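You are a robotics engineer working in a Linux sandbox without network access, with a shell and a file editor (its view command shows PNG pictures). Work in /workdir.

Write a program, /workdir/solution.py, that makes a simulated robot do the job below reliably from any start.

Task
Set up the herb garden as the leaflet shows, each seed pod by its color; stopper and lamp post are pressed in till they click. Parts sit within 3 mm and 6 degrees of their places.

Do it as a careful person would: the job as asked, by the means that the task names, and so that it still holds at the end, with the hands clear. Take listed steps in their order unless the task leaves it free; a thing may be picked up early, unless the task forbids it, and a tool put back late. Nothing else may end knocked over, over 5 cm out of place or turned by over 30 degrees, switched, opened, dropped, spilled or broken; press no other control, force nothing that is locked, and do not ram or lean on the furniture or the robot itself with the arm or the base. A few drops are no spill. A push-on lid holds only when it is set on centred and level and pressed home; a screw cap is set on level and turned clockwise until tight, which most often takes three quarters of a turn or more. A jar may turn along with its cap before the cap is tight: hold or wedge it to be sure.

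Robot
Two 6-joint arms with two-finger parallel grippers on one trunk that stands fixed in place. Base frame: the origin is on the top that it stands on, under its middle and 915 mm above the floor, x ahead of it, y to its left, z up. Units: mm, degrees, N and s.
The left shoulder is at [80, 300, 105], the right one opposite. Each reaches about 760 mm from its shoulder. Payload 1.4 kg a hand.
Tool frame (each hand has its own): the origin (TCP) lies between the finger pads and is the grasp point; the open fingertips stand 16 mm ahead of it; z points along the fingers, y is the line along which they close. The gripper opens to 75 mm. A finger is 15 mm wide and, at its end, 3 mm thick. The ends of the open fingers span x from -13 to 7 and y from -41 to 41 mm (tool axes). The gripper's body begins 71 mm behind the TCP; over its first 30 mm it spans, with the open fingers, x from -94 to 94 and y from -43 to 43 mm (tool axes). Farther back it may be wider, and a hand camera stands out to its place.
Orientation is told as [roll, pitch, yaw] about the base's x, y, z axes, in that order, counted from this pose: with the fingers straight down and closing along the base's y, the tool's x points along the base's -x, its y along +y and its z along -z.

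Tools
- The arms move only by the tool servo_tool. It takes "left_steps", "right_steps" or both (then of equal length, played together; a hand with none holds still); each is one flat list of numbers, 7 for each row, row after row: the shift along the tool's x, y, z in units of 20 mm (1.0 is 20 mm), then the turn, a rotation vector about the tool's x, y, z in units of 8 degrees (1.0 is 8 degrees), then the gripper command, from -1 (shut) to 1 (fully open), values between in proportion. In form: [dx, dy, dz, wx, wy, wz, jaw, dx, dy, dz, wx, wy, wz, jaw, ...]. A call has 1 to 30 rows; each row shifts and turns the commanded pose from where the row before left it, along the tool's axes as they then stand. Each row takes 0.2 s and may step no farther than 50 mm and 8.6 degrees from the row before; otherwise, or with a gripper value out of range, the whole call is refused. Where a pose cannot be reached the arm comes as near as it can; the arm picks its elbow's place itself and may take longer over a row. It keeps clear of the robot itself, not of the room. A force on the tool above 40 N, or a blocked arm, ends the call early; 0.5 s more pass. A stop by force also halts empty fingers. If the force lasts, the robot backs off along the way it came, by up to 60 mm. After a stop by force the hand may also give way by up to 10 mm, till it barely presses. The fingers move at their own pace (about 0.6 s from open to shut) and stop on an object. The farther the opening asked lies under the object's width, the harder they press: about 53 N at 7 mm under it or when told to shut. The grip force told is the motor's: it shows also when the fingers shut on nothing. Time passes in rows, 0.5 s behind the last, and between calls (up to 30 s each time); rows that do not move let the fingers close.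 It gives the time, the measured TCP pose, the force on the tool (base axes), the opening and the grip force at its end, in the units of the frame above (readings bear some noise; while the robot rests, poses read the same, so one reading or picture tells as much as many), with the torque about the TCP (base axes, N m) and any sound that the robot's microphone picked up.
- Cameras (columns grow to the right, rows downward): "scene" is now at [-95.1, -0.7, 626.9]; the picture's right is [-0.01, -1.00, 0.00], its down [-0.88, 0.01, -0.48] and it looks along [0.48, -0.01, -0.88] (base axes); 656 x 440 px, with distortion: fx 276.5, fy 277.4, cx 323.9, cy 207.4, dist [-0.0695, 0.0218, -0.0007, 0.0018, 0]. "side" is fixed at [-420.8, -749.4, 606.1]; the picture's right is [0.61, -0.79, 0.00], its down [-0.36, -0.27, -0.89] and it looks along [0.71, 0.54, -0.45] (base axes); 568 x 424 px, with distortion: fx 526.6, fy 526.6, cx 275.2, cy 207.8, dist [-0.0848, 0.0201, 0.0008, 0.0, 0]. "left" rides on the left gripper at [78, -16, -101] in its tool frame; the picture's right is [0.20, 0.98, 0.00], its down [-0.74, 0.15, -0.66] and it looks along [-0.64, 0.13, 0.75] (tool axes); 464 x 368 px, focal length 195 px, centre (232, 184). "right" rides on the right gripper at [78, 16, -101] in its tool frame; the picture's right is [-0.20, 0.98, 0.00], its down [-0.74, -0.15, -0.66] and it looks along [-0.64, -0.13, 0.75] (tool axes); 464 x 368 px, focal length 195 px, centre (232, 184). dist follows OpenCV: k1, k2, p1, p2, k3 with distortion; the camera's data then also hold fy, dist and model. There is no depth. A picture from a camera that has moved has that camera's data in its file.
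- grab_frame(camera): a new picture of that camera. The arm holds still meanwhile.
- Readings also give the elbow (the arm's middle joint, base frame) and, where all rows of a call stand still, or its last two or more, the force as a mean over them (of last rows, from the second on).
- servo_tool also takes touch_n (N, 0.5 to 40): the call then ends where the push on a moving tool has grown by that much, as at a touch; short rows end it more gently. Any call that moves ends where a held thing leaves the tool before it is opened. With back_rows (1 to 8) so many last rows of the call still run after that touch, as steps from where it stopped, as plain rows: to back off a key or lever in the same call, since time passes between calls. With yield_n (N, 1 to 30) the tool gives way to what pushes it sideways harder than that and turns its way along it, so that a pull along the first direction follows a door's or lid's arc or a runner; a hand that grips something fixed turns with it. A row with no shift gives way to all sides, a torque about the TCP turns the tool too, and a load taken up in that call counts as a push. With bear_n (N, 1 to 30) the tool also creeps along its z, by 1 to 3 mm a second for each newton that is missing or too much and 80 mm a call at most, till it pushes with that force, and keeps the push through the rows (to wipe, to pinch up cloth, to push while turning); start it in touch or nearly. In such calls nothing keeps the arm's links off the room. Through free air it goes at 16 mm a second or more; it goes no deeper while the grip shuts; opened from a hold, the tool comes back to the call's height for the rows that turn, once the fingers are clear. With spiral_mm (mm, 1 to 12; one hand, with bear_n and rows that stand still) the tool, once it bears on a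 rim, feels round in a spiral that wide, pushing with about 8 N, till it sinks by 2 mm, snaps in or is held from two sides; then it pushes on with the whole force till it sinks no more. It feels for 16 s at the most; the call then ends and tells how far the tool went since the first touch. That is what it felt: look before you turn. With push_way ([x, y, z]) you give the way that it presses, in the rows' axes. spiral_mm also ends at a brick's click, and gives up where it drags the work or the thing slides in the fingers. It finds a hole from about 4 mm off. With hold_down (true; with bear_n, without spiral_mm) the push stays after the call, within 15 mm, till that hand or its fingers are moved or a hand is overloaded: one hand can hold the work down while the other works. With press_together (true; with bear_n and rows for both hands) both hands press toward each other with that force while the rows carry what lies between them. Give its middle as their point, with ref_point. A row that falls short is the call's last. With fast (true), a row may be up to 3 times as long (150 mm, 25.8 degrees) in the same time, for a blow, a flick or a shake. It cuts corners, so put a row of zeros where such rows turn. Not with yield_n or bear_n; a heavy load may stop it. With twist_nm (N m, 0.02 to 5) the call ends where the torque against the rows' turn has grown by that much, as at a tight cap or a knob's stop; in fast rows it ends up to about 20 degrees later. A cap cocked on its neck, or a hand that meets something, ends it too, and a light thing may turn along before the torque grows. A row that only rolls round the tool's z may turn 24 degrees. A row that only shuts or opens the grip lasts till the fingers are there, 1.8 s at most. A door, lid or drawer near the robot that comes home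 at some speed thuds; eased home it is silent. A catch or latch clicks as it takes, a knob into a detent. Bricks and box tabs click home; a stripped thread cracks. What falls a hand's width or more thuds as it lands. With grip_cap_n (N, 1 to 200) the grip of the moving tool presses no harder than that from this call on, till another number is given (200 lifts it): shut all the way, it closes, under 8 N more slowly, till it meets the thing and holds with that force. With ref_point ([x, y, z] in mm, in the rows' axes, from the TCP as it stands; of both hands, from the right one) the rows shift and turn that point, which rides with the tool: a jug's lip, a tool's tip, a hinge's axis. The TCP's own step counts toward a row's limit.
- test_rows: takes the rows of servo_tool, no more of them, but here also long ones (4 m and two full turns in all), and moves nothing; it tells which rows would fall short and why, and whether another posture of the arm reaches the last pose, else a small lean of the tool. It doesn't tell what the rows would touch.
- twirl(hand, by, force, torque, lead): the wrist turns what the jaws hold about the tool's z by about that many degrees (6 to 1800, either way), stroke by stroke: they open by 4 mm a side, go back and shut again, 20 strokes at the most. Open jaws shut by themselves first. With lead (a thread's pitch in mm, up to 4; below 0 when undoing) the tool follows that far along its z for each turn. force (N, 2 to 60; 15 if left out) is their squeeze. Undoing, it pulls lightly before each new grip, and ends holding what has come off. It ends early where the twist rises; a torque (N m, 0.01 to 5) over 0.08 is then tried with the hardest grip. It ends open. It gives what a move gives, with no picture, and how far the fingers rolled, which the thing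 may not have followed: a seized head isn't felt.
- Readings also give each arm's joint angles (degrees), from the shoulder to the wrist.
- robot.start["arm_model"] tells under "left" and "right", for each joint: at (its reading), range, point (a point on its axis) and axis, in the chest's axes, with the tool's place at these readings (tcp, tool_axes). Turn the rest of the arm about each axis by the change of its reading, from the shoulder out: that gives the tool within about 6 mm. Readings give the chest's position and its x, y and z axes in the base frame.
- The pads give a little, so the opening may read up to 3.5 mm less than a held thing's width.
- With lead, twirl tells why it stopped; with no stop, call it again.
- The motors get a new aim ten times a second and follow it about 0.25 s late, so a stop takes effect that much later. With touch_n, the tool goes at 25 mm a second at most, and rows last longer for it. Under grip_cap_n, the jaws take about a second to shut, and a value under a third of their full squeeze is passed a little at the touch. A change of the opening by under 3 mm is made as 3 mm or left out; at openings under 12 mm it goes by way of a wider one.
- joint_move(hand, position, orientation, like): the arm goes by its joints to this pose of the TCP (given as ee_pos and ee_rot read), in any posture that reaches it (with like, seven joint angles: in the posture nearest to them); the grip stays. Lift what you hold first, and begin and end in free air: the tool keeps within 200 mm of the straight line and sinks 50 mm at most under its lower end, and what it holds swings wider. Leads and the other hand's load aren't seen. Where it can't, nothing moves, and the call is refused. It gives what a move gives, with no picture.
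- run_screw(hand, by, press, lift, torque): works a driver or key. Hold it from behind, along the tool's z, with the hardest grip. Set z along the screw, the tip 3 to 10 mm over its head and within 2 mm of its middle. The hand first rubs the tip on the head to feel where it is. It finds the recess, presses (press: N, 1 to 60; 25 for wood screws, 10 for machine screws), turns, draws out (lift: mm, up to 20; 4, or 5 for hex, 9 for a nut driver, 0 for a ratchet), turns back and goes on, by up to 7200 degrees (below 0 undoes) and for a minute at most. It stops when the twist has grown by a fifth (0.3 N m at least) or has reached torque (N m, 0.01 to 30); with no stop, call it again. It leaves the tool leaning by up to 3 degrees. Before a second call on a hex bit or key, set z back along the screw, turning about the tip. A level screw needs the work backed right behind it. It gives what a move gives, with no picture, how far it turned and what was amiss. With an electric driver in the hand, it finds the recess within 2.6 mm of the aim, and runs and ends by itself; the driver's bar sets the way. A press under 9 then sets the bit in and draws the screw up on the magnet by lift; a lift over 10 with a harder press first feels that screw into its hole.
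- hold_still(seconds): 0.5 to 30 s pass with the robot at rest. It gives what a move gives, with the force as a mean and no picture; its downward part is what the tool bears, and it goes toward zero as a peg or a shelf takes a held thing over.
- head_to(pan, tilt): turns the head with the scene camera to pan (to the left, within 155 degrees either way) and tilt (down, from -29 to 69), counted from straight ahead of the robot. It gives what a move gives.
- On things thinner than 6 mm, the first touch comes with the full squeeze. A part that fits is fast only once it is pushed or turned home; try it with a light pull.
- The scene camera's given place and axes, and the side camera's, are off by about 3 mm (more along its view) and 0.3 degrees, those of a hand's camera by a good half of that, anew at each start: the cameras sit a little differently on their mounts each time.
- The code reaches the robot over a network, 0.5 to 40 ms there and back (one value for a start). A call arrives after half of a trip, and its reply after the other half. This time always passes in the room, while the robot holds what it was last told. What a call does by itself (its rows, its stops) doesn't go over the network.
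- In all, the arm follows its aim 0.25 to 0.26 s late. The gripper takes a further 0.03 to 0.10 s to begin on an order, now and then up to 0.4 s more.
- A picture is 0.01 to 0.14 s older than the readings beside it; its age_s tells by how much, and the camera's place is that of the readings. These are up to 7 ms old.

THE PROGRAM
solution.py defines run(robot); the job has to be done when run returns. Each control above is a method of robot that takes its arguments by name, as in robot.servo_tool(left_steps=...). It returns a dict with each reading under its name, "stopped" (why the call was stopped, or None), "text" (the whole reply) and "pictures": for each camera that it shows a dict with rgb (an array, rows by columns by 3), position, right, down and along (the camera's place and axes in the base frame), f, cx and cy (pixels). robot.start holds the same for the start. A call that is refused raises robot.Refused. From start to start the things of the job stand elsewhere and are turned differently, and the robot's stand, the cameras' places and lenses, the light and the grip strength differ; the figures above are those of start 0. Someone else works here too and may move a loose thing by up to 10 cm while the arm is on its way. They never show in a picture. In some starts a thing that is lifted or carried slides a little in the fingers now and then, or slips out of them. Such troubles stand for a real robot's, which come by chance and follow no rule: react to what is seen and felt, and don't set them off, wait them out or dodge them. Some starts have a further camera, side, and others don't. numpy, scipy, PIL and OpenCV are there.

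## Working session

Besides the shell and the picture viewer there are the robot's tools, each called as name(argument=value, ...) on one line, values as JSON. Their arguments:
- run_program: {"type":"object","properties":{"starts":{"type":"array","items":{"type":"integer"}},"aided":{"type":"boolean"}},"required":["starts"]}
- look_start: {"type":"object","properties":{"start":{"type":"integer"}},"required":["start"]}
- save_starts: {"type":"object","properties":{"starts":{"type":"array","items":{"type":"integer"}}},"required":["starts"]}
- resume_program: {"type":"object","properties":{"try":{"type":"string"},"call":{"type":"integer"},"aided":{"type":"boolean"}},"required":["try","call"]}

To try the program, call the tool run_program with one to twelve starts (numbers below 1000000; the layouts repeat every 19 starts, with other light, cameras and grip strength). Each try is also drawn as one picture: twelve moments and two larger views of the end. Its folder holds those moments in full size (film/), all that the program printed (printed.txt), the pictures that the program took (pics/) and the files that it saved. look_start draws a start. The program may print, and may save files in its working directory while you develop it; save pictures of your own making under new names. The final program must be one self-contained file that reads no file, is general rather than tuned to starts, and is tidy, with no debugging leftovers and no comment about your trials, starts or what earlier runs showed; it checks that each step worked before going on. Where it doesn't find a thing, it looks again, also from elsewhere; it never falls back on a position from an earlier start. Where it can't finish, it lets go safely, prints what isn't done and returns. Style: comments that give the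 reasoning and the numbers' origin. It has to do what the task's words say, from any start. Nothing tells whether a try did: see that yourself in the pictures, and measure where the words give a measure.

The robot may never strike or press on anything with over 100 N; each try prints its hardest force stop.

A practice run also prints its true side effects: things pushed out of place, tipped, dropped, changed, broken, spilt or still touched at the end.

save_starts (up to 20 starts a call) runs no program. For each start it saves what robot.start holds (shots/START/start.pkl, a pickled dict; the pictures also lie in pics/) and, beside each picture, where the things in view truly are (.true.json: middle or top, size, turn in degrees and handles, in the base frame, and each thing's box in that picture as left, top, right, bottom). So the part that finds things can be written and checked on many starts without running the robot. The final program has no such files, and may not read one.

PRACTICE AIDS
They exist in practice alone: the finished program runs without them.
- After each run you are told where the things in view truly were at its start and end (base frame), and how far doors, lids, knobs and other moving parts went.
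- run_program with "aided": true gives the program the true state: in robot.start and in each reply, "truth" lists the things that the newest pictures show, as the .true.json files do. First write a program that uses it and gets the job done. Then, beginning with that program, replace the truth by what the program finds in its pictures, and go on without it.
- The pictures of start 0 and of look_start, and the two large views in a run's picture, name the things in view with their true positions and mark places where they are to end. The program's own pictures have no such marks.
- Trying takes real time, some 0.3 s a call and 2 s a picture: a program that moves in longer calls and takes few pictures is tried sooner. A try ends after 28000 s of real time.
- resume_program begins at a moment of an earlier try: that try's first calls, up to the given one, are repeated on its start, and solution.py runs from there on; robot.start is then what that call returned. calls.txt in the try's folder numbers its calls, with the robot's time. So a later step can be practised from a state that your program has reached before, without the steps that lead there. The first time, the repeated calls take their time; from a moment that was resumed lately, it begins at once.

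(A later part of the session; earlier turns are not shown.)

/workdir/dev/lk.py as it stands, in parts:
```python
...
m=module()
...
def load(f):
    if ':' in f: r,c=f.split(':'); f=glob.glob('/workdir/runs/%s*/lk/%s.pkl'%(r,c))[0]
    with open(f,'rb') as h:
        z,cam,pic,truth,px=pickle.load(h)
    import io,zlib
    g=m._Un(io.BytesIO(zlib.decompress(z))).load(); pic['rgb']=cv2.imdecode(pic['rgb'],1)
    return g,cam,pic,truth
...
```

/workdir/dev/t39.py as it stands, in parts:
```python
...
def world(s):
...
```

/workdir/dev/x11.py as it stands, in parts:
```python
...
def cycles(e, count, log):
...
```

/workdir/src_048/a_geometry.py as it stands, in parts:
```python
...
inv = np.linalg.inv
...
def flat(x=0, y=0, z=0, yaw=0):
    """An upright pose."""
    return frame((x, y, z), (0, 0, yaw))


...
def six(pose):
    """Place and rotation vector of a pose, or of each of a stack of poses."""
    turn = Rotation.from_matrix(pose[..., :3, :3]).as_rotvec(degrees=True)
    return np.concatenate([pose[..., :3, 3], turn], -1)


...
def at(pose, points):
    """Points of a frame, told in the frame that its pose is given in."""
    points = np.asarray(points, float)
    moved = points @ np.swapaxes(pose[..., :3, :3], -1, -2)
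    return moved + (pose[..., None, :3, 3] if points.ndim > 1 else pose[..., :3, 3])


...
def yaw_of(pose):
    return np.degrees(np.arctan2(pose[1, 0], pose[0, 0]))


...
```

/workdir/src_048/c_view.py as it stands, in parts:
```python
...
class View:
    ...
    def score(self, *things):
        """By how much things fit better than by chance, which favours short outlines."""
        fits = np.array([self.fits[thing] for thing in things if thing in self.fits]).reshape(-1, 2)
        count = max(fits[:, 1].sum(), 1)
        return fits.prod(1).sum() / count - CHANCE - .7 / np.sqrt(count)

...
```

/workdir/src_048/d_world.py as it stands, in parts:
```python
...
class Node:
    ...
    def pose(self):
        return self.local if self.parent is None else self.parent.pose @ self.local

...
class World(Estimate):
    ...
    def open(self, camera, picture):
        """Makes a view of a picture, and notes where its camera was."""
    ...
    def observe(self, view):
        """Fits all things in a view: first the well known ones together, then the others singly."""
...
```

```bash
cd /workdir && cat src/d_world.py
```

```text
# ----------------------------------------------------------------- the world

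def spreads(shift, height, tilt, yaw):
    """Standard deviations for the six ways in which a pose can be off."""
    return np.array([shift, shift, height, tilt, tilt, yaw], float)


SWAY = spreads(1.6, 1.6, .4, .4)  # the part of a hand's error that changes with the posture
SHOVE = spreads(8, 0, 0, 5)  # the tank slides at 2 or 3 N, so a part that meets it may push it so far
TRAYS = 'mat', 'board'


class Node:
    """A frame whose pose within its parent is estimated: a thing, a hand or a camera."""

    def __init__(self, name, slot, parent, local):
        self.name, self.slot, self.parent, self.local = name, slot, parent, local
        self.blocks = SHAPES.get(name, [])
        self.round = name.split()[-1] in ('pod', 'dome', 'stopper', 'dipstick')
        self.located = False
        self.home = None  # where it stood loose before it was lifted
        self.slack = None  # spreads and axes of a shift that may have happened unseen
        self.basis = np.eye(6)  # turns the node's six unknowns into a step of its pose

    def shift(self, step):
        self.local = self.local @ nudge(step)

    @property
    def pose(self):
        return self.local if self.parent is None else self.parent.pose @ self.local

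    @property
    def place(self):
        return self.pose[:3, 3]

    @property
    def lineage(self):
        """The node and all that it rides on."""
        return [self] + (self.parent.lineage if self.parent else [])

    @property
    def radius(self):
        return max(length(block.rim).max() for block in self.blocks)


class Joints(Node):
    """An arm's tool frame. Its six unknowns are the errors of the joints' readings."""

    def __init__(self, name, slot, parent, local):
        super().__init__(name, slot, parent, local)
        self.arm, self.errors, self.read = None, np.zeros(6), local

    def shift(self, step):
        """Adds to the errors, and follows the arm's present readings."""
        self.errors = self.errors + step
        self.local, jacobian, _ = self.arm.forward(self.arm.joints + self.errors)
        self.basis = np.kron(np.eye(2), self.local[:3, :3].T) @ jacobian


class Estimate:
    """A Kalman filter over a tree of frames. Its state is a small step of each."""

    def __init__(self):
        self.nodes, self.covariance = [], np.zeros((0, 0))

    def add(self, name, parent=None, local=np.eye(4), spread=np.zeros(6), kind=Node):
        """Makes a node, with six more unknowns."""
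        count = len(self.covariance)
        self.nodes.append(kind(name, slice(count, count + 6), parent, local))
        self.covariance = np.pad(self.covariance, (0, 6))
        self.loosen(self.nodes[-1], spread)
        return self.nodes[-1]

    def loosen(self, node, spread, axes=np.eye(4)):
        """Admits that a node may have moved, along axes given in its own frame."""
        step = adjoint(axes) * spread
        self.covariance[node.slot, node.slot] += step @ step.T

    def fade(self, node, share):
        """Keeps only a share of what is known of a node's step from its parent."""
        node.local = nudge(share * six(node.local))
        self.covariance[node.slot] *= share
        self.covariance[:, node.slot] *= share

    def put(self, node, parent, local, spread):
        """Forgets a node's pose and begins anew."""
        self.fade(node, 0)
        node.parent, node.local, node.located = parent, local, True
        self.loosen(node, spread)

    def save(self):
        """All that is known, so that a fit can be tried and taken back."""
        return self.covariance.copy(), [dict(vars(node)) for node in self.nodes]

    def restore(self, saved):
        self.covariance = saved[0].copy()
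        for node, state in zip(self.nodes, saved[1]):
            vars(node).update(state)

    def relative(self, node, other):
        """How the state moves a node against another, in the node's own axes."""
        rows, back = np.zeros((6, len(self.covariance))), inv(node.pose)
        for sign, chain in ((1, node.lineage), (-1, other.lineage if other else [])):
            for link in chain:
                rows[:, link.slot] += sign * adjoint(back @ link.pose) @ link.basis
        return rows

    def doubt(self, node, other):
        """The standard deviations of a node's pose against another."""
        rows = self.relative(node, other)
        return np.sqrt(np.diag(rows @ self.covariance @ rows.T).clip(0))

    def attach(self, node, parent):
        """From now on a node rides with another."""
        change = np.eye(len(self.covariance))
        change[node.slot] = self.relative(node, parent)
        self.covariance = change @ self.covariance @ change.T
        node.parent, node.local = parent, inv(parent.pose) @ node.pose if parent else node.pose

    def update(self, rows, noise, information, evidence):
        """Takes in evidence on rows @ state + noise, given in information form."""
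        prior = rows @ self.covariance @ rows.T + noise
        gain = self.covariance @ rows.T @ inv(np.eye(len(rows)) + information @ prior)
        step = gain @ evidence
        self.covariance -= gain @ information @ rows @ self.covariance
        self.covariance = (self.covariance + self.covariance.T) / 2
        for node in self.nodes:
            node.shift(step[node.slot])

    def constrain(self, node, other, mark, other_mark, spread):
        """Takes in that a frame marked on a node meets one marked on another, along its own axes."""
        information = np.diag(1 / np.square(spread))
        offset = six(inv(node.pose @ mark) @ other.pose @ other_mark)
        rows = adjoint(inv(mark)) @ self.relative(node, other)
        self.update(rows, np.zeros((6, 6)), information, information @ offset)


class World(Estimate):
    """Where the things, hands and cameras are, as far as the pictures have shown."""

    def __init__(self, start, arms):
        super().__init__()
        self.arms, self.random = arms, np.random.default_rng(0)
        self.told, self.cameras, self.hands, self.counter = {}, {}, {}, {}
        self.told['scene'] = self.add('told')
        # The cameras' errors are the ones that the robot's description gives.
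        self.cameras['scene'] = self.add('camera', self.told['scene'], spread=spreads(2.5, 4, .3, .3))
        self.mounts = {}
        for side, arm in arms.items():
            self.hands[side] = self.add('hand', self.add_joints(arm), spread=SWAY)
            self.mounts[side] = inv(arm.read) @ View(start['pictures'][side]).told
            self.cameras[side] = self.add('camera', self.hands[side], self.mounts[side], spreads(1.4, 2.2, .2, .2))
        self.things = [self.add(name) for name in [*SHAPES, *['dome'] * 4]]

    def add_joints(self, arm):
        """Adds an arm with its lasting errors, whose kinds and sizes were fitted to many pictures.

        It stands tipped back and sags at the shoulder. Each joint reads off by a constant,
        and a shift of the whole arm makes up for that where the TCP is straight ahead.
        """
        foot = frame(arm.pivots[0])
        stand = self.add('stand', None, foot @ frame(turn=(0, -1, 0)) @ inv(foot))
        joints = self.told[arm.side] = self.add('joints', stand, arm.pose, kind=Joints)
        joints.arm = arm
        joints.shift(np.array([0, .85, .15, 0, 0, 0]))
        ahead = hand_pose((400, arm.pivots[0, 1], 110), 0, 0)
        errors = np.zeros((len(self.covariance), 6))
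        errors[joints.slot] = np.diag([.6, .3, .4, 2.8, 2, 3.2])
        errors[stand.slot][:3] = -arm.forward(arm.solve(ahead)[0])[1][:3] @ errors[joints.slot]
        self.covariance += errors @ errors.T
        self.loosen(stand, spreads(2.5, 2, .35, .1), frame(ahead[:3, 3]))
        return joints

    def __getitem__(self, name):
        return next(thing for thing in self.things if thing.name == name)

    @property
    def known(self):
        return [thing for thing in self.things if thing.located]

    def riders(self, thing):
        """A thing and all that has been put into it."""
        return [other for other in self.known if thing in other.lineage]

    def follow_arms(self):
        """Takes over the arms' readings. A hand's error drifts as the arm travels."""
        for side, arm in self.arms.items():
            way = six(inv(self.told[side].read) @ arm.pose)
            self.told[side].read = arm.pose
            self.told[side].shift(0)
            share = np.exp(-(length(way[:3]) + 4 * length(way[3:])) / 400)  # it is new after 400 mm or 100 degrees
            self.fade(self.hands[side], share)
            self.loosen(self.hands[side], SWAY * np.sqrt(1 - share ** 2))

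    def joints_for(self, side, poses):
        """The joint angles to be read when a hand truly has these poses, and the misses."""
        arm, told = self.arms[side], self.told[side]
        true, miss = arm.solve(inv(told.parent.pose) @ poses @ inv(self.hands[side].local), spare=-3)
        read, further = arm.solve(arm.forward(true - told.errors)[0])
        return read, miss + further

    def hand_at(self, side, joints):
        """Where a hand truly is at these joint angles."""
        told = self.told[side]
        return told.parent.pose @ self.arms[side].forward(joints + told.errors)[0] @ self.hands[side].local

    def open(self, camera, picture):
        """Makes a view of a picture, and notes where its camera was."""
        view = View(picture)
        view.camera, view.name = self.cameras[camera], camera
        if camera == 'scene':
            self.told[camera].local = view.told
            self.loosen(view.camera, spreads(.2, .2, .03, .03))
        else:
            self.arms[camera].settle(view.told @ inv(self.mounts[camera]))
        self.follow_arms()
        # The counter's colour is read off wherever it lies bare and in sight.
        bare = np.mgrid[0:450:15, -600:600:15, :1].reshape(3, -1).T.astype(float)
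        for thing in self.known:
            bare = bare[thing.blocks[0].distance(at(inv(thing.pose), bare)) > 15]
        bare = at(inv(view.camera.pose), bare)
        bare = bare[in_sight(view, self.screens(view), bare)]
        if len(bare) > 60 or camera not in self.counter:
            self.counter[camera] = np.median(view.image[view.lookup(view.pixels(bare))], 0)
        view.counter = self.counter[camera]
        return view

    def robot_hulls(self, side, joints=None):
        """Corners of the convex pieces of an arm, as it stands or at these joint angles."""
        arm = self.arms[side]
        joints = arm.joints if joints is None else joints
        hand, pivots = self.hand_at(side, joints), arm.forward(joints)[2]
        ball = unit(np.array([way for way in itertools.product((-1., 0, 1), repeat=3) if any(way)]))
        links = [np.vstack([pivots[a] + radius * ball, pivots[b] + radius * ball])  # upper arm, forearm, wrist
                 for a, b, radius in ((0, 2, 55), (2, 3, 45), (3, 5, 45))]
        return [at(hand, hull) for hull in hand_hulls(arm.width, side)] + links

    def screens(self, view, apart=None):
        """What may hide things in a view, as planes in the camera's frame."""
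        eye, found = view.camera.pose, []
        for side in self.arms:
            for hull in self.robot_hulls(side):
                planes = ConvexHull(at(inv(eye), hull)).equations * (1, 1, 1, -1)
                planes[:, 3] += 2  # the hull's own edge must not be taken for a thing's
                if (planes[:, 3] < 0).any():  # else the camera is inside it
                    found.append((planes, 0))
        for thing in self.known:
            pose = inv(eye) @ thing.pose
            for block in thing.blocks:
                if block.solid and thing is not apart:
                    normals = block.planes[:, :3] @ pose[:3, :3].T
                    found.append((np.c_[normals, block.planes[:, 3] + normals @ pose[:3, 3]], 1.5 + 2 * block.bevel))
        return found

    def outline(self, view, thing):
        """What a view should show of a thing."""
        return Outline(view, thing.blocks, inv(view.camera.pose) @ thing.pose, self.screens(view, thing))

    def observe(self, view):
        """Fits all things in a view: first the well known ones together, then the others singly."""
        tank = self['tank']
        loose = [thing for thing in self.known if thing.slack or self.doubt(thing, tank)[:2].max() > 3]
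        settled = [thing for thing in self.known if thing not in loose]
        slacks = [(self.hands[view.name], 3 * SWAY, np.eye(4))] if view.name in self.hands else []
        self.weigh(view, settled, slacks + [(tank, SHOVE, np.eye(4))] * (tank in settled))
        for thing in sorted(loose, key=lambda thing: -thing.radius):
            self.weigh(view, [thing], [(thing, *thing.slack)] if thing.slack else [])

    def weigh(self, view, things, slacks):
        """Fits things, and lets a node be farther off than thought if they then fit clearly better.

        Two fits to the same edges differ by a few hundredths, so .06 is a true gain.
        """
        before = self.save()
        self.align(view, things)
        for node, spread, axes in slacks:
            score, fits, best = view.score(*things), dict(view.fits), self.save()
            if node in fits or not node.blocks:
                self.restore(before)
                self.loosen(node, spread, axes)
                if self.align(view, things) and view.score(*things) > score + .06:
                    note('      weigh', node.name, '%.2f -> %.2f' % (score, view.score(*things)))
                    continue
                self.restore(best)
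                view.fits = fits

    def align(self, view, things, again=True):
        """Fits the outlines of things to a view's edges, learns from it and tells whether they fit."""
        outlines = {thing: self.outline(view, thing) for thing in things}
        outlines = {thing: line for thing, line in outlines.items() if line.weights.sum() > max(5, line.whole / 10)}
        if not outlines:
            return False
        poses = [inv(view.camera.pose) @ thing.pose for thing in outlines]
        lines = list(outlines.values())
        # Each thing has seven unknowns: a step of its pose, and how far its edges seem
        # to lie outside it, as blur and glare make them do. A fit is never perfect, so
        # each view adds an error of its own, of about a tenth of a pixel.
        rows = np.vstack([np.pad(self.relative(thing, view.camera), ((0, 1), (0, 0))) for thing in outlines])
        noise = np.diag(np.concatenate([[*[.08 + .1 * pose[2, 3] / view.focal[0]] * 3, .1, .1, .1, .25]
                                        for pose in poses]) ** 2)
        prior = rows @ self.covariance @ rows.T + noise
        steps = self.guess(view, lines, prior)
        moved = max(length(line.motion @ step[:6]).mean() for line, step in zip(lines, steps))
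        for width in (1.8, 1.2, .8):  # how many pixels from the outline an edge still counts
            information, evidence = np.zeros_like(prior), np.zeros_like(steps)
            matches = []
            for line, pose, step in zip(lines, poses, steps):
                line.place(pose @ nudge(step[:6]))
                slope = np.c_[(line.normals[:, None] @ line.motion)[:, 0], np.ones(len(line.points))]
                places, strengths = view.crossings(line, round(2 * width) + 1)
                matches.append((slope, places + (slope[:, :6] @ step[:6])[:, None], strengths))
            for _ in range(4):
                for i, (line, (slope, places, strengths)) in enumerate(zip(lines, matches)):
                    misses = places - (slope @ steps[i])[:, None]
                    pull = strengths / (1 + (misses / width) ** 2) ** 2
                    best = np.arange(len(pull)), pull.argmax(1)
                    weights = line.weights * pull[best]
                    # An edge is placed to 0.3 pixels, but a long one no better than 40 points.
                    weights *= min(1, 40 / max(weights.sum(), 1)) / .3 ** 2
                    information[7 * i:7 * i + 7, 7 * i:7 * i + 7] = slope.T @ (weights[:, None] * slope)
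                    evidence[i] = slope.T @ (weights * places[best])
                steps = prior @ np.linalg.solve(np.eye(len(prior)) + information @ prior, evidence.ravel())
                steps = steps.reshape(-1, 7)
        fits = {thing: (np.average(view.edginess(line, line.pixels, 1), weights=line.weights), line.weights.sum())
                for thing, line in outlines.items()}
        view.fits.update(fits)
        if not view.confirms(*things):
            return False  # any few that seem to fit do so by chance
        trusted = np.repeat([score > FAINT for score, _ in fits.values()], 7)
        covariance = self.covariance.copy()
        self.update(rows, noise, information * trusted, evidence.ravel() * trusted)
        if again and moved > 3:
            # What hides what has changed with so long a step: fit once more from here.
            self.covariance = covariance
            return self.align(view, things, again=False)
        return True

    def guess(self, view, lines, prior):
        """The steps that put outlines roughly on their edges, found by trying many."""
        sizes, ways = np.linalg.eigh(prior)
        root = ways * np.sqrt(sizes.clip(0))
        motions = [line.motion @ root[7 * i:7 * i + 6] for i, line in enumerate(lines)]
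        # Only the few ways that shift pixels noticeably need to be tried.
        flow = np.concatenate(motions).reshape(-1, len(root))
        shifts, ways = np.linalg.eigh(flow.T @ flow / len(flow) * 2)
        ways = ways[:, shifts > .4 ** 2][:, -6:]
        if not ways.size:
            return np.zeros((len(lines), 7))
        reach = np.sqrt(shifts[-ways.shape[1]:])
        tries = self.random.normal(size=(int(np.clip(150 * np.prod(reach.clip(1)), 150, 2500)), len(reach))) * 1.3
        tries[0] = 0
        for blur in (3, 2, 1, 1):  # from coarse to fine, each round varies the eight best
            if blur == 1 or reach[-1] > blur:
                score = -(tries ** 2).sum(1) / 2
                total = sum(line.weights.sum() for line in lines)
                for line, motion in zip(lines, motions):
                    pixels = line.pixels + np.moveaxis(motion @ ways @ tries.T, -1, 0)
                    score += view.likeness(line, pixels, blur) @ line.weights * min(1, 30 / total)
                best = tries[np.argsort(-score)[:8]]
                jitter = self.random.normal(size=(30, *best.shape)) * np.minimum(.6 * blur / reach, .5)
                tries = np.vstack([best, *(best + jitter)])
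        return (root @ ways @ best[0]).reshape(-1, 7)

    def rate(self, view, thing, poses):
        """For each of some poses of a thing: how clearly its edges show, summed, and over how many points."""
        back, screens = inv(view.camera.pose), self.screens(view, thing)
        lines = [Outline(view, thing.blocks, back @ pose, screens) for pose in poses]
        return np.array([(view.edginess(line, line.pixels, 1) @ line.weights, line.weights.sum()) for line in lines])

    def support(self, places):
        """The height at which a loose thing stands at each of these places."""
        heights = np.zeros(len(places))
        for tray in self.known:
            if tray.name in TRAYS:
                within = at(inv(tray.pose), np.c_[places[:, :2], 3 + 0 * heights])
                heights[tray.blocks[0].distance(within) < 0] = TRAY_TOP
        return heights

    def search(self, view, thing, centre, reach):
        """The likeliest upright pose of a thing within reach of a place, and its score."""
        back = inv(view.camera.pose)
        blocks = thing.blocks + [block.moved(at(inv(thing.pose), rider.place))
                                 for rider in self.riders(thing) if rider is not thing for block in rider.blocks]
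        yaw, swing = (yaw_of(thing.pose), 40) if thing.located else (0, 90)
        scale = length(at(back, centre)) / view.focal[0]  # mm a pixel
        coarse = int(np.clip(thing.radius / scale / 10, 1, 5))  # a large thing can be found in a blurred picture
        step = 1.6 * coarse * scale
        turn = 0 if thing.round else min(np.degrees(step / thing.radius), 12)
        grid = np.arange(-reach, reach, step)
        tries = np.array(list(itertools.product(grid, grid, np.arange(-swing, swing, turn) if turn else [0])))
        tries = tries[length(tries[:, :2]) < reach] + (*centre[:2], yaw)
        jitter = np.array([step, step, turn]) / 2
        others = [other for other in self.known if thing not in other.lineage and other.name not in TRAYS
                  and other.parent not in self.hands.values()]
        for blur in (coarse, (coarse + 1) // 2, 1, 1):
            feet = np.c_[tries[:, :2], self.support(tries) * (thing.name not in TRAYS)]
            # It stands between the robot and the leaflet, and not within something else.
            keep = (feet[:, 0] > 100) & (feet[:, 0] < BACK + 20) & view.shows(at(back, feet))
            for other in others:
                body = other.blocks[0]
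                keep &= body.distance(at(inv(other.pose), feet) * (1, 1, 0) + body.top * UP) > 6
            tries, feet = tries[keep], feet[keep]
            if not len(tries):
                return None, 0
            # An outline changes slowly with the pose, so tries that lie near share one.
            scores, near = np.zeros(len(tries)), scale * view.focal[0] / 4
            _, groups = np.unique(np.round(tries / (near, near, 20)), axis=0, return_inverse=True)
            for group in range(groups.max() + 1):
                chosen = np.flatnonzero(groups == group)
                middle = back @ flat(*feet[chosen].mean(0), tries[chosen, 2].mean())
                line = Outline(view, blocks, middle)
                line.keep(slice(None, None, 1 + len(line.points) // (60 if blur > 1 else 150)))
                line.place(middle)
                spin = np.exp(1j * np.radians(tries[chosen, 2:])) * (line.points[:, 0] + 1j * line.points[:, 1])
                turned = np.stack(np.broadcast_arrays(spin.real, spin.imag, line.points[:, 2]), -1)
                points = at(back, turned + feet[chosen, None])
                likeness = view.likeness(line, view.pixels(points), blur) * view.shows(points)
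                scores[chosen] = likeness @ line.weights / line.weights.sum()
            order = np.argsort(-scores)[:25]
            found = flat(*feet[order[0]], tries[order[0], 2]), scores[order[0]]
            tries = np.vstack([tries[order], *(tries[order] + self.random.normal(size=(25, len(order), 3)) * jitter)])
            jitter = jitter / 2
        return found
```

```bash
cd /workdir && cat > dev/t81.py <<'EOF'
import glob,json,numpy as np,collections
for run in ('041','042'):
    c=collections.defaultdict(lambda:[0,0]); bad=[]
    for f in glob.glob('/workdir/runs/%s*/cycles.txt'%run):
        for l in open(f):
            r=json.loads(l); k=(r['h'],r['sq']); c[k][0]+=1
            if r['tilt']>5 or np.hypot(*r['d'][:2])>4: c[k][1]+=1; bad.append((f.split('/')[-2],r['pod'],r['i'],k,r['off'][:3],r['f'],r['tilt'],r['d']))
    print(run,dict(c)); [print('  ',b) for b in bad]
EOF
python dev/t81.py; cat src/b_shapes.py | sed -n 95,185p
```

```text
041 {}
042 {(6, 8): [128, 1], (6, 25): [96, 1], (9.5, 25): [118, 2], (9.5, 8): [91, 1], (2, 25): [148, 0], (2, 8): [101, 2]}
   ('042_start45', 'chili', 27, (9.5, 8), [-0.1, -0.2, 8.3], [1.74, 2.45, 2.24], 66, [3.0, 5.0, 34.0])
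   ('042_start203', 'thyme', 15, (6, 25), [1.1, 0.3, 7.1], [0.78, 0.53, 4.47], 19, [-1.0, 0.0, 33.0])
   ('042_start210', 'thyme', 32, (9.5, 25), [-3.7, 1.8, 9.7], [-1.43, -3.28, -0.46], 18, [1.0, -1.0, 33.0])
   ('042_start210', 'basil', 1, (6, 8), [-1.5, 2.1, 6.7], [0.5, 3.98, 5.73], 20, [-1.0, 1.0, 34.0])
   ('042_start210', 'chili', 25, (2, 8), [-1.1, 3.2, 6.1], [-0.91, 1.41, 7.74], 20, [0.0, 0.0, 33.0])
   ('042_start210', 'dill', 0, (9.5, 25), [-4.4, 4.6, 9.4], [-1.12, -2.5, -0.29], 24, [-1.0, 1.0, 34.0])
   ('042_start119', 'dill', 25, (2, 8), [-1.3, 2.8, 5.8], [-3.69, -0.96, 2.33], 19, [0.0, -1.0, 33.0])
        """How far points lie outside the block (below zero: inside)."""
        past = abs(points - self.middle) - self.core
        aside = length(np.maximum(past[..., :2], 0)) + np.minimum(past[..., :2].max(-1), 0) - self.radius
        above = np.maximum(points[..., 2] - self.top, self.bottom - points[..., 2])
        return np.hypot(np.maximum(aside, 0), np.maximum(above, 0)) + np.minimum(np.maximum(aside, above), 0)


def disc(radius, heights, middle=(0, 0), **look):
    """A round block."""
    return Block((radius, radius), heights, middle, radius, **look)


def behind(planes, eye, points, depth):
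    """Which points an eye sees only through more than this depth of a convex body."""
    rays = points - eye
    rate = rays @ planes[:, :3].T
    cross = (planes[:, 3] - planes[:, :3] @ eye) / np.where(abs(rate) < 1e-9, 1e-9, rate)
    enter = np.where(rate < 0, cross, 0).max(1).clip(0)
    leave = np.where(rate >= 0, cross, 1).min(1).clip(max=1)
    return (leave - enter) * length(rays) > depth


BACK = 440  # the leaflet and the kitchen's other things stand behind this x

# The kit's sizes were measured by fitting these outlines to close-up pictures from
# many sides. Each is given in its own thing's frame; the leaflet gives each pod's hole.
TRAY_TOP = 9  # of the mat and the board that the parts are laid out on
TANK_FLOOR, TANK_TOP, DECK_TOP, POST_TOP = 8, 76, 5, 190
CRADLE_X, SOCKET_X, SLEEVE_X = 30, 82.3, 104.8  # the tank's seats for pump and post, the hood's for the post
POD_RING, POD_FLOOR, POD_TOP = 33.2, 40, 47  # a pod hangs by its ring, and the dome stands on its floor
POD_HOLES = {'green': (-30, 70), 'red': (-30, 0), 'yellow': (-30, -70),
             'purple': (26, 45), 'blue': (26, -45)}
STOPPER_HOLE, DIPSTICK_HOLE = (44, 88), (44, -88)
STANDS = {'dipstick': (78, 40), 'post': (78.2, 110.2)}  # sleeves on the mat that hold these upright

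SHAPES = {
    'tank': [  # outside and inside of the tub, the cradle and the socket; then the four walls
        Block((69.5, 115), (0, TANK_TOP), radius=4, bevel=1, edges='ts', solid=False, tone='white'),
        Block((66.6, 112.1), (TANK_FLOOR, TANK_TOP), bevel=1, edges='t', hole=True),
        Block((19.8, 24), (TANK_FLOOR, 13.2), (CRADLE_X, 0), edges='tb', solid=False, shade=-1),
        Block((16.7, 20.9), (TANK_FLOOR, 13.2), (CRADLE_X, 0), edges='tb', hole=True),
        Block((11.8, 17.1), (0, 75.4), (SOCKET_X, 0), edges='ts', solid=False),
        Block((7.5, 12.5), (20, 75.4), (SOCKET_X, 0), edges='T', hole=True, shade=1),
        *(Block((1.5, 115), (0, TANK_TOP), (x, 0), edges='') for x in (68, -68)),
        *(Block((69.5, 1.5), (0, TANK_TOP), (0, y), edges='') for y in (113.5, -113.5))],
    'mat': [
        Block((110, 140), (0, 8.3), radius=15, edges='tb', solid=False, tone='mat'),
        disc(10.9, (TRAY_TOP, 27.2), STANDS['dipstick']),
        Block((12.5, 17.4), (TRAY_TOP, 33.5), STANDS['post'])],
    'board': [Block((135, 150), (0, 7.2), radius=15, edges='tb', solid=False, tone='wood')],
    'pump': [
        Block((16.7, 19.7), (0, 33.6), radius=2.6, bevel=2.6, tone='black', shade=-1),
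        disc(5, (33.6, 46), bevel=1.8, tone='blue')],
    'deck': [  # the plate, its holes and its handle
        Block((65, 110), (0, DECK_TOP), edges='tb', tone='slate'),
        *(disc(15.3, (0, DECK_TOP), place, edges='Tb', hole=True, tone='slate') for place in POD_HOLES.values()),
        disc(10.7, (0, DECK_TOP), STOPPER_HOLE, edges='tb', hole=True),
        disc(5.3, (0, DECK_TOP), DIPSTICK_HOLE, edges='tb', hole=True),
        Block((24.1, 4.4), (DECK_TOP, 23), (25.7, 0), radius=1.5, bevel=1.5, edges='ts')],
    'dipstick': [
        disc(8, (50, 66), bevel=1, tone='orange'),
        disc(4.3, (0, 50), bevel=1.5, edges='bs', tone='white')],
    'stopper': [
        disc(13, (6.3, 10), bevel=.3, edges='tb', tone='teal'),
        disc(7.9, (10, 23), bevel=1, edges='ts'),
        disc(8.9, (0, 6.3), bevel=1, edges='bs')],
    'post': [Block((7, 12), (0, POST_TOP), radius=1, bevel=1, edges='tbS')],
    'hood': [  # the lamp, its arm and the sleeve
        Block((37.6, 100), (0, 11), (37.6, 0), radius=20, bevel=1.6, edges='tb', tone='white'),
        Block((40.5, 15), (11, 26.3), (52.2, 0), radius=1.5, bevel=1.5, edges='ts'),
        Block((12, 17.3), (0, 34), (SLEEVE_X, 0))],
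    'dome': [
        disc(14.95, (0, 28.1), bevel=10, edges='t', tone='glass'),
        disc(14.95, (0, 18), edges='bs', tone='glass')],
    **{colour + ' pod': [
        disc(19.1, (POD_RING, 46.6), bevel=.3, tone=colour),
        disc(15.4, (POD_FLOOR, 44.8), edges='T', hole=True),
        disc(14.1, (0, POD_RING), bevel=.5, taper=2, edges='bs', tone='black', shade=-1)]
       for colour in POD_HOLES}}


def hand_hulls(opening, side):
    """Corners of the two fingers, the gripper's body and its camera, in the tool frame.

    The finger's wedge was measured in pictures of one hand taken by the other.
    """
    finger = np.array([(7, 0, 16), (-3, 0, 16), (7, 3, 16), (-3, 3, 16), (7, 0, -70), (7, 26, -62),
                       (7, 26, -70), (-98, 0, -47), (-98, 0, -65), (-98, 26, -55)]) + (0, opening / 2, 0)
    body = np.array(list(itertools.product((-98, 7), (-48, 48), (-62, -170))))
    camera = np.array(list(itertools.product((7, 100), (-25, 25), (-88, -125))))
    return [finger, finger * (1, -1, 1), body, camera + (0, -16 if side == 'left' else 16, 0)]
```

```bash
cd /workdir && d=$(ls -d runs/048*225*); awk '/== dipstick/{f=1} f{print; n++} n>75{exit}' $d/out.txt | cut -c1-190; cat src/c_view.py | sed -n 1,167p | grep -n "def \|CLEAR\|FAINT"
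```

```text
== dipstick deck
   plan cost 0.3 lean 16 back 0 turn 15 spin -75
   travel left [320.3 390.7 137.2] cost 0.8 of 3 [-2.8 -1.8 -0.9  0.6 -0.   0.1]
   look 165 left  | all 0.58
   glide [-1.5 -1.4 -3.   0.5 -0.4  0. ] [3.5 1.4 2.1]
   look 167 left  | all 0.58
   glide [-0.9 -0.   0.   0.1  0.2 -0. ] [-0.2  0.2  2.2]
   width 15.0
   look 171 left  | all 0.57
   in hand [ 1.2 -0.1  0.4 -0.2 -0.  -0.2]
   glide [-1.7  0.2 -0.8 -0.  -0.2 -0. ] [-0.  -0.3 -3.4]
   look 173 left dipstick 0.55 | all 0.58
   travel left [338.7 -33.2 168.6] cost 0.9 of 4 [ 3.  -2.3 -3.   0.8  0.  -0.5]
   watch cost 18.1 room 55 range 291
   travel right [ 307.8 -223.2  126.3] cost 0.0 of 1 [-2.3  0.8 -1.1  0.1 -0.1 -0.3]
   look 176 right dipstick 0.42 | all 0.54
   look 177 left dipstick 0.50 | all 0.64
   hover [-2.4 -4.3 77.4 -0.6 -0.5 -0. ] [ 6.2 -5.7  4. ] TRUE [336.0, -36.0] z99 t1 y-67
   glide [ 1.1 -0.9 -1.1  0.3 -0.   0. ] [ 5.8 -6.8  3.8]
   look 179 right dipstick 0.40 | all 0.53
   look 180 left dipstick 0.58 | all 0.64
   seen [-0.9 -1.4 62.6 -0.1 -0.2 -0. ] [ 5.8 -6.8  3.8] TRUE [339.0, -36.0] z84 t1 y-68
   glide [ 1.8 -0.5  0.9  0.2  0.2  0.1] [ 0.1 -0.6  1.2]
   glide [-2.3 -0.5 -0.2  0.2 -0.6  0.1] [ 0.9 -1.4  1.2]
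   glide [ 0.7  0.3 -1.8 -0.1 -0.1  0.1] [ 5.4 -6.   3. ]
   glide [ 1.5 -0.  -0.3  0.   0.1  0. ] [-3.8  3.9 -2.5]
   glide [-0.1  0.  -0.1  0.   0.   0. ] [ 5.8 -6.7  2.8]
   sunk [-0.   0.  44.1 -0.   0.   0. ] [ 5.8 -6.7  2.8] 
   look 186 right dipstick 0.42 | all 0.53
   look 187 left dipstick 0.62 | all 0.64
   IN [-0.1 -0.1 43.9 -0.1  0.   0. ] [ 5.8 -6.7  2.8] TRUE [341.0, -37.0] z65 t1 y-67
   glide [-0.  -0.4 -0.8  0.2  0.   0.2] [ 6.  -6.9  3. ]
   down [-0.  -0.6 34.7 -0.1 -0.  -0. ] [ 6.  -6.9  3. ] 
   glide [ 0.  -0.4 -0.6  0.1 -0.  -0.1] [ 5.8 -6.6  2.6]
   down [-0.  -0.6 25.3 -0.1 -0.  -0. ] [ 5.8 -6.6  2.6] 
   glide [-0.8  0.4 -2.7 -0.2 -0.1 -0. ] [ 5.7 -6.   2.6]
   down [ 0.   0.6 18.1  0.2 -0.1  0. ] [ 5.7 -6.   2.6] 
   glide [ 0.3 -0.8 -0.6  0.3 -0.1  0. ] [ 5.7 -6.6  2.4]
   down [-0.  -1.2  8.7 -0.2 -0.2 -0. ] [ 5.7 -6.6  2.4] 
   glide [ 0.3 -0.6 -1.6  0.2 -0.  -0. ] [ 2.8 -3.5  2.3]
   down [-0.5 -0.9  0.1 -0.2 -0.1 -0. ] [ 2.8 -3.5  2.3] 
   look 193 right  | all 0.57
   look 194 left dipstick 0.79 | all 0.61
   seated [-0.7 -0.4 -0.  -0.2 -0.1 -0. ] [ 2.8 -3.5  2.3] TRUE [340.0, -36.0] z21 t1 y-67
   glide [ 1.6 -0.1  0.5  0.  -0.1  0. ] [-4.9  5.5 -3. ]
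      weigh dipstick 0.02 -> 0.30
   look 198 right  | all 0.55
   look 199 left  | all 0.63
   released [-5.2 -3.4 -2.3 -5.5 -5.  -0.2] [-4.9  5.5 -3. ] TRUE [334.0, -34.0] z21 t0 y-82 sc-0.47
   watch cost 7.3 room 37 range 139
   travel left [356.3 -51.9 131.1] cost 0.0 of 1 [-1.6 -1.6 -3.7  0.6 -0.2 -0.1]
   look 201 right  | all 0.55
   look 202 left dipstick -0.07 | all 0.60
   released [-6.  -3.8 -2.  -5.3 -3.7 -0.2] [ 4.1 -5.4  2.2] TRUE [334.0, -34.0] z21 t0 y-82 sc-0.40
   watch cost 9.4 room 38 range 184
   travel left [321.2 -28.7 140.5] cost 0.0 of 1 [ 1.9  0.1 -0.1  0.3  0.1  0.3]
   look 204 right  | all 0.55
   look 205 left  | all 0.60
   released [-6.2 -4.  -2.3 -6.6 -4.4 -0.3] [-3.4  5.2 -3. ] TRUE [334.0, -34.0] z21 t0 y-82 sc-0.40
!! TROUBLE it does not sit right
   glide [ 0.3 -0.  -1.2 -0.   0.2 -0. ] [-4.5  5.8 -4.3]
   travel right [ 290.  -300.1  300. ] cost 0.0 of 1 [ 1.  -0.4 -1.4  0.2  0.5  0.3]
   plan cost 22.4 lean 13 back 0 turn 90 spin -150
   travel left [336.1 -25.1 146.8] cost 0.0 of 1 [-1.6  0.1 -0.8  0.4 -0.2 -0.4]
   look 211 left  | all 0.61
   glide [-0.5  1.1  0.4 -0.1  0.  -0.1] [ 6.2 -5.2  2.1]
   look 213 left  | all 0.59
   glide [ 0.7 -0.5 -0.4 -0.   0.   0. ] [ 5.9 -5.   2.2]
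   width 0.0
!! TROUBLE the fingers missed it
   glide [ 0.1  0.7 -0.2  0.  -0.1  0. ] [-5.3  6.  -3.1]
      weigh hand -0.05 -> 0.31
      weigh tank 0.31 -> 0.39
   look 221 left  | all 0.62
   spot dipstick 0.28 [459.8 -23.7   0.    0.    0.    0. ]
   travel left [360.  299.9 300. ] cost 0.0 of 1 [-1.6  1.2 -1.   0.4 -0.2  0.1]
13:CHANCE, FAINT, CLEAR = .2, .25, .35
16:def blurred(image, sigma):
23:    def __init__(self, picture):
37:    def score(self, *things):
43:    def confirms(self, *things):
46:    def refutes(self, *things):
50:    def pixels(self, points):
61:    def shows(self, points):
66:    def lookup(self, pixels):
71:    def edge_map(self, blur):
82:    def tone_map(self, tone):
90:    def edginess(self, outline, pixels, blur):
95:    def likeness(self, outline, pixels, blur):
105:    def crossings(self, outline, reach):
125:    def __init__(self, view, blocks, pose, screens=()):
144:    def keep(self, chosen):
149:    def place(self, pose):
162:def in_sight(view, screens, points):
```

```bash
cd /workdir && cat dev/lk.py | head -50; sed -n 1,60p src/c_view.py; cat dev/t73.py
```

```text
# loads today's sources and the dumped looks
import sys,glob,pickle,types,re,numpy as np,cv2
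def module():
    src=''.join(open(f).read() for f in sorted(glob.glob('/workdir/src/[a-z]_*.py')))+open('/workdir/dev/hook.py').read()
    m=types.ModuleType('<run_path>'); sys.modules['<run_path>']=m; exec(compile(src,'src','exec'),m.__dict__); m.REC=None; m._out=sys.stdout
    return m
m=module()
def files(run): return sorted(glob.glob('/workdir/runs/%s*/lk/*.pkl'%run),key=lambda f:(f.split('/')[3],int(f.split('/')[-1][:-4])))
def load(f):
    if ':' in f: r,c=f.split(':'); f=glob.glob('/workdir/runs/%s*/lk/%s.pkl'%(r,c))[0]
    with open(f,'rb') as h:
        z,cam,pic,truth,px=pickle.load(h)
    import io,zlib
    g=m._Un(io.BytesIO(zlib.decompress(z))).load(); pic['rgb']=cv2.imdecode(pic['rgb'],1)
    return g,cam,pic,truth
def overlay(g,v,k=3):
    im=cv2.resize(v.rgb[:,:,::-1],None,fx=k,fy=k,interpolation=cv2.INTER_CUBIC)
    for t in g.world.known:
        for u in g.world.outline(v,t).pixels: cv2.circle(im,tuple(np.round(((u+.5)*k-.5)*16).astype(int)),14,(255,0,255),-1,cv2.LINE_AA,4)
    return im if v.name=='scene' else im[::-1,::-1].copy()


# ------------------------------------------------------------------ pictures

# Colours in View.image's channels, less the counter's colour, which takes out the
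# exposure and the colour cast. They are medians over pictures under many lights.
TONES = {'white': (0, -.09, -.14), 'black': (-1.2, -.05, -.12), 'slate': (-.6, -.06, -.12),
         'glass': (-.2, -.02, -.1), 'mat': (-.3, -.19, -.03), 'wood': (-.32, .22, .32),
         'teal': (-.63, -.73, -.49), 'orange': (-.36, .35, .38), 'green': (-.76, -.5, .13),
         'red': (-.95, .87, .36), 'yellow': (-.33, .12, .65), 'purple': (-.74, .33, -.33),
         'blue': (-.7, -.36, -.51)}
# On its own edges an outline scores about .5. Laid anywhere else, it scores up to .2.
CHANCE, FAINT, CLEAR = .2, .25, .35


def blurred(image, sigma):
    return cv2.GaussianBlur(image, (0, 0), sigma)


class View:
    """A picture, prepared for finding edges and colours. Points are in the camera's frame."""

    def __init__(self, picture):
        self.told = from_axes(picture['position'], [picture['right'], picture['down'], picture['along']])
        self.focal = np.array([picture['f'], picture.get('fy', picture['f'])])
        self.centre = np.array([picture['cx'], picture['cy']]) - .5
        self.dist = picture.get('dist')
        self.size = np.array(picture['rgb'].shape[1::-1])
        # Logarithms make an edge equally strong in sun and shade. The three channels
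        # are lightness, red against green, and yellow against blue.
        logs = np.log(blurred(picture['rgb'].astype(np.float32), .6) + 25)  # the 25 quiets the grain in the dark
        self.image = logs @ np.array([[.3, 1, .4], [.5, -1, .4], [.2, 0, -.8]], np.float32)
        self.name = self.camera = self.counter = None  # the camera and the counter's colour, set by World.open
        self.maps = {}
        self.fits = {}  # for each fitted thing: how clearly its edges show, and how many points

    def score(self, *things):
        """By how much things fit better than by chance, which favours short outlines."""
        fits = np.array([self.fits[thing] for thing in things if thing in self.fits]).reshape(-1, 2)
        count = max(fits[:, 1].sum(), 1)
        return fits.prod(1).sum() / count - CHANCE - .7 / np.sqrt(count)

    def confirms(self, *things):
        return self.score(*things) > 0

    def refutes(self, *things):
        """Whether things fit badly although enough of their outlines is in sight."""
        return sum(self.fits[thing][1] for thing in things if thing in self.fits) > 40 and self.score(*things) < -.04

    def pixels(self, points):
        """Projects points, with OpenCV's lens model."""
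        x, y = (points[..., i] / np.maximum(points[..., 2], 1) for i in (0, 1))
        if self.dist is not None:
            k1, k2, p1, p2, _ = self.dist
            r2 = np.minimum(x * x + y * y, 4)
            gain = 1 + k1 * r2 + k2 * r2 * r2
            x, y = (x * gain + 2 * p1 * x * y + p2 * (r2 + 2 * x * x),
                    y * gain + 2 * p2 * x * y + p1 * (r2 + 2 * y * y))
        return np.stack([x, y], -1) * self.focal + self.centre

import sys,glob,pickle,numpy as np
run,a,b,name=sys.argv[1],int(sys.argv[2]),int(sys.argv[3]),sys.argv[4]
for f in sorted(glob.glob('/workdir/runs/%s/lk/*.pkl'%run),key=lambda f:int(f.split('/')[-1][:-4])):
    n=int(f.split('/')[-1][:-4])
    if a<=n<=b:
        z,cam,pic,truth,px=pickle.load(open(f,'rb'))
        d=[t for t in truth if 'deck' in t['name']]; p=[t for t in truth if name in t['name']]
        if d and p:
            d=d[0]; p=min(p,key=lambda t:np.hypot(*(np.array(t['centre'][:2])-d['centre'][:2])))
            y=np.radians(d['yaw']+90); v=np.array(p['centre'][:2])-d['centre'][:2]
            print(n,cam,'deck',d['centre'],d['yaw']+90,d['tilt'],'| part',p['centre'],p['tilt'],p['yaw'],'rel',np.round([v[0]*np.cos(y)+v[1]*np.sin(y),-v[0]*np.sin(y)+v[1]*np.cos(y)],1))
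```

```bash
cd /workdir/dev && cat > t82.py <<'EOF'
from lk import *
def step(g,cam,pic):
    v=g.world.open(cam,pic); g.world.observe(v); return v
g,cam,pic,truth=load('048_start225:198')
w=g.world; p=w['dipstick']; seat=w['deck'].pose@m.flat(*m.DIPSTICK_HOLE,m.DECK_TOP-50)
def off(): 
    s=w['deck'].pose@m.flat(*m.DIPSTICK_HOLE,m.DECK_TOP-50); d=m.inv(s)@p.pose; return m.six(d@m.flat(yaw=-m.yaw_of(d))), m.at(d,np.array([0,0,58.]))
for order in ('own first','both slack'):
  for seed in range(3):
    g,cam,pic,truth=load('048_start225:198'); w=g.world; p=w['dipstick']; w.random=np.random.default_rng(seed)
    sl=p.slack
    if order=='both slack':
        v=step(g,cam,pic); print(order,cam,v.score(p),off())
    _,cam,pic,_=load('048_start225:199'); p.slack=sl
    v=step(g,cam,pic); print(order,cam,v.score(p),v.fits.get(p),off())
    g2,cam,pic,_=load('048_start225:202'); 
    for s in g.arms:
        for k in ('joints','read','pose','width'): setattr(g.arms[s],k,getattr(g2.arms[s],k))
    v=step(g,cam,pic); print('    202',cam,v.score(p),v.fits.get(p),off())
EOF
python t82.py
```

```text
own first left 0.4552263528902736 (np.float64(0.8194739476145096), np.float64(18.163437475462406)) (array([-3.9,  2.5, -0.9, -1.8, -2.1,  0. ]), array([-6. ,  4.3, 57.1]))
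    202 left 0.473060162508803 (np.float64(0.7885582644326998), np.float64(36.73215309196961)) (array([-4.3,  2.5,  0.3, -2.4, -2.3,  0. ]), array([-6.6,  5. , 58.2]))
own first left 0.444710827867019 (np.float64(0.8095841014015673), np.float64(18.02584192541642)) (array([-3. ,  1.8, -1.6, -1.8, -1.8,  0. ]), array([-4.9,  3.7, 56.3]))
    202 left 0.4475506491327404 (np.float64(0.7781750849009382), np.float64(28.717539359822325)) (array([-3.3,  2. , -1.5, -1.9, -1.9,  0. ]), array([-5.2,  3.9, 56.4]))
own first left 0.4447118237683445 (np.float64(0.8095841646122706), np.float64(18.026045872072224)) (array([-3. ,  1.9, -1.6, -1.7, -1.8,  0. ]), array([-4.9,  3.7, 56.4]))
    202 left 0.4476897035107952 (np.float64(0.7759932696364694), np.float64(29.76587303773219)) (array([-3.6,  2. , -1.1, -2.3, -2.2,  0. ]), array([-5.8,  4.3, 56.8]))
      weigh dipstick 0.08 -> 0.29
both slack right 0.2878464964154881 (array([-4.8,  4.2, -2.3, -5.9,  3.9, -0.2]), array([-0.9, 10.1, 55.2]))
both slack left 0.4782301485470667 (np.float64(0.8120095004104272), np.float64(27.37902037369073)) (array([-4.9,  2.9, -1.2, -1. , -0.8,  0. ]), array([-5.7,  3.9, 56.8]))
    202 left 0.4665281983427767 (np.float64(0.7818789108627716), np.float64(36.82608209951994)) (array([-5.1,  2.3, -1.4, -1.7, -0.6,  0. ]), array([-5.7,  4. , 56.6]))
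      weigh dipstick -0.16 -> 0.29
both slack right 0.287904757653874 (array([-4.9,  4.2, -2.3, -6. ,  4. , -0.2]), array([-0.8, 10.2, 55.2]))
both slack left 0.4768386526948162 (np.float64(0.8103278344017896), np.float64(27.498179233207374)) (array([-5. ,  3.2, -1.2, -0.7, -0.8,  0. ]), array([-5.8,  3.9, 56.7]))
    202 left 0.4664754731504292 (np.float64(0.7818321266849648), np.float64(36.822289016959076)) (array([-5. ,  2.4, -1.4, -1.5, -0.6,  0. ]), array([-5.7,  4. , 56.6]))
      weigh dipstick 0.07 -> 0.29
both slack right 0.28790656073038395 (array([-4.8,  4. , -2.3, -5.9,  3.8, -0.2]), array([-0.9, 10. , 55.2]))
both slack left 0.4751114511495602 (np.float64(0.8087222088638087), np.float64(27.448159341112056)) (array([-4.8,  3. , -1.2, -0.9, -1. ,  0. ]), array([-5.7,  3.9, 56.8]))
    202 left 0.46673050192115784 (np.float64(0.782059757596707), np.float64(36.83978625490821)) (array([-5. ,  2.2, -1.4, -1.8, -0.7,  0. ]), array([-5.7,  4. , 56.6]))
```

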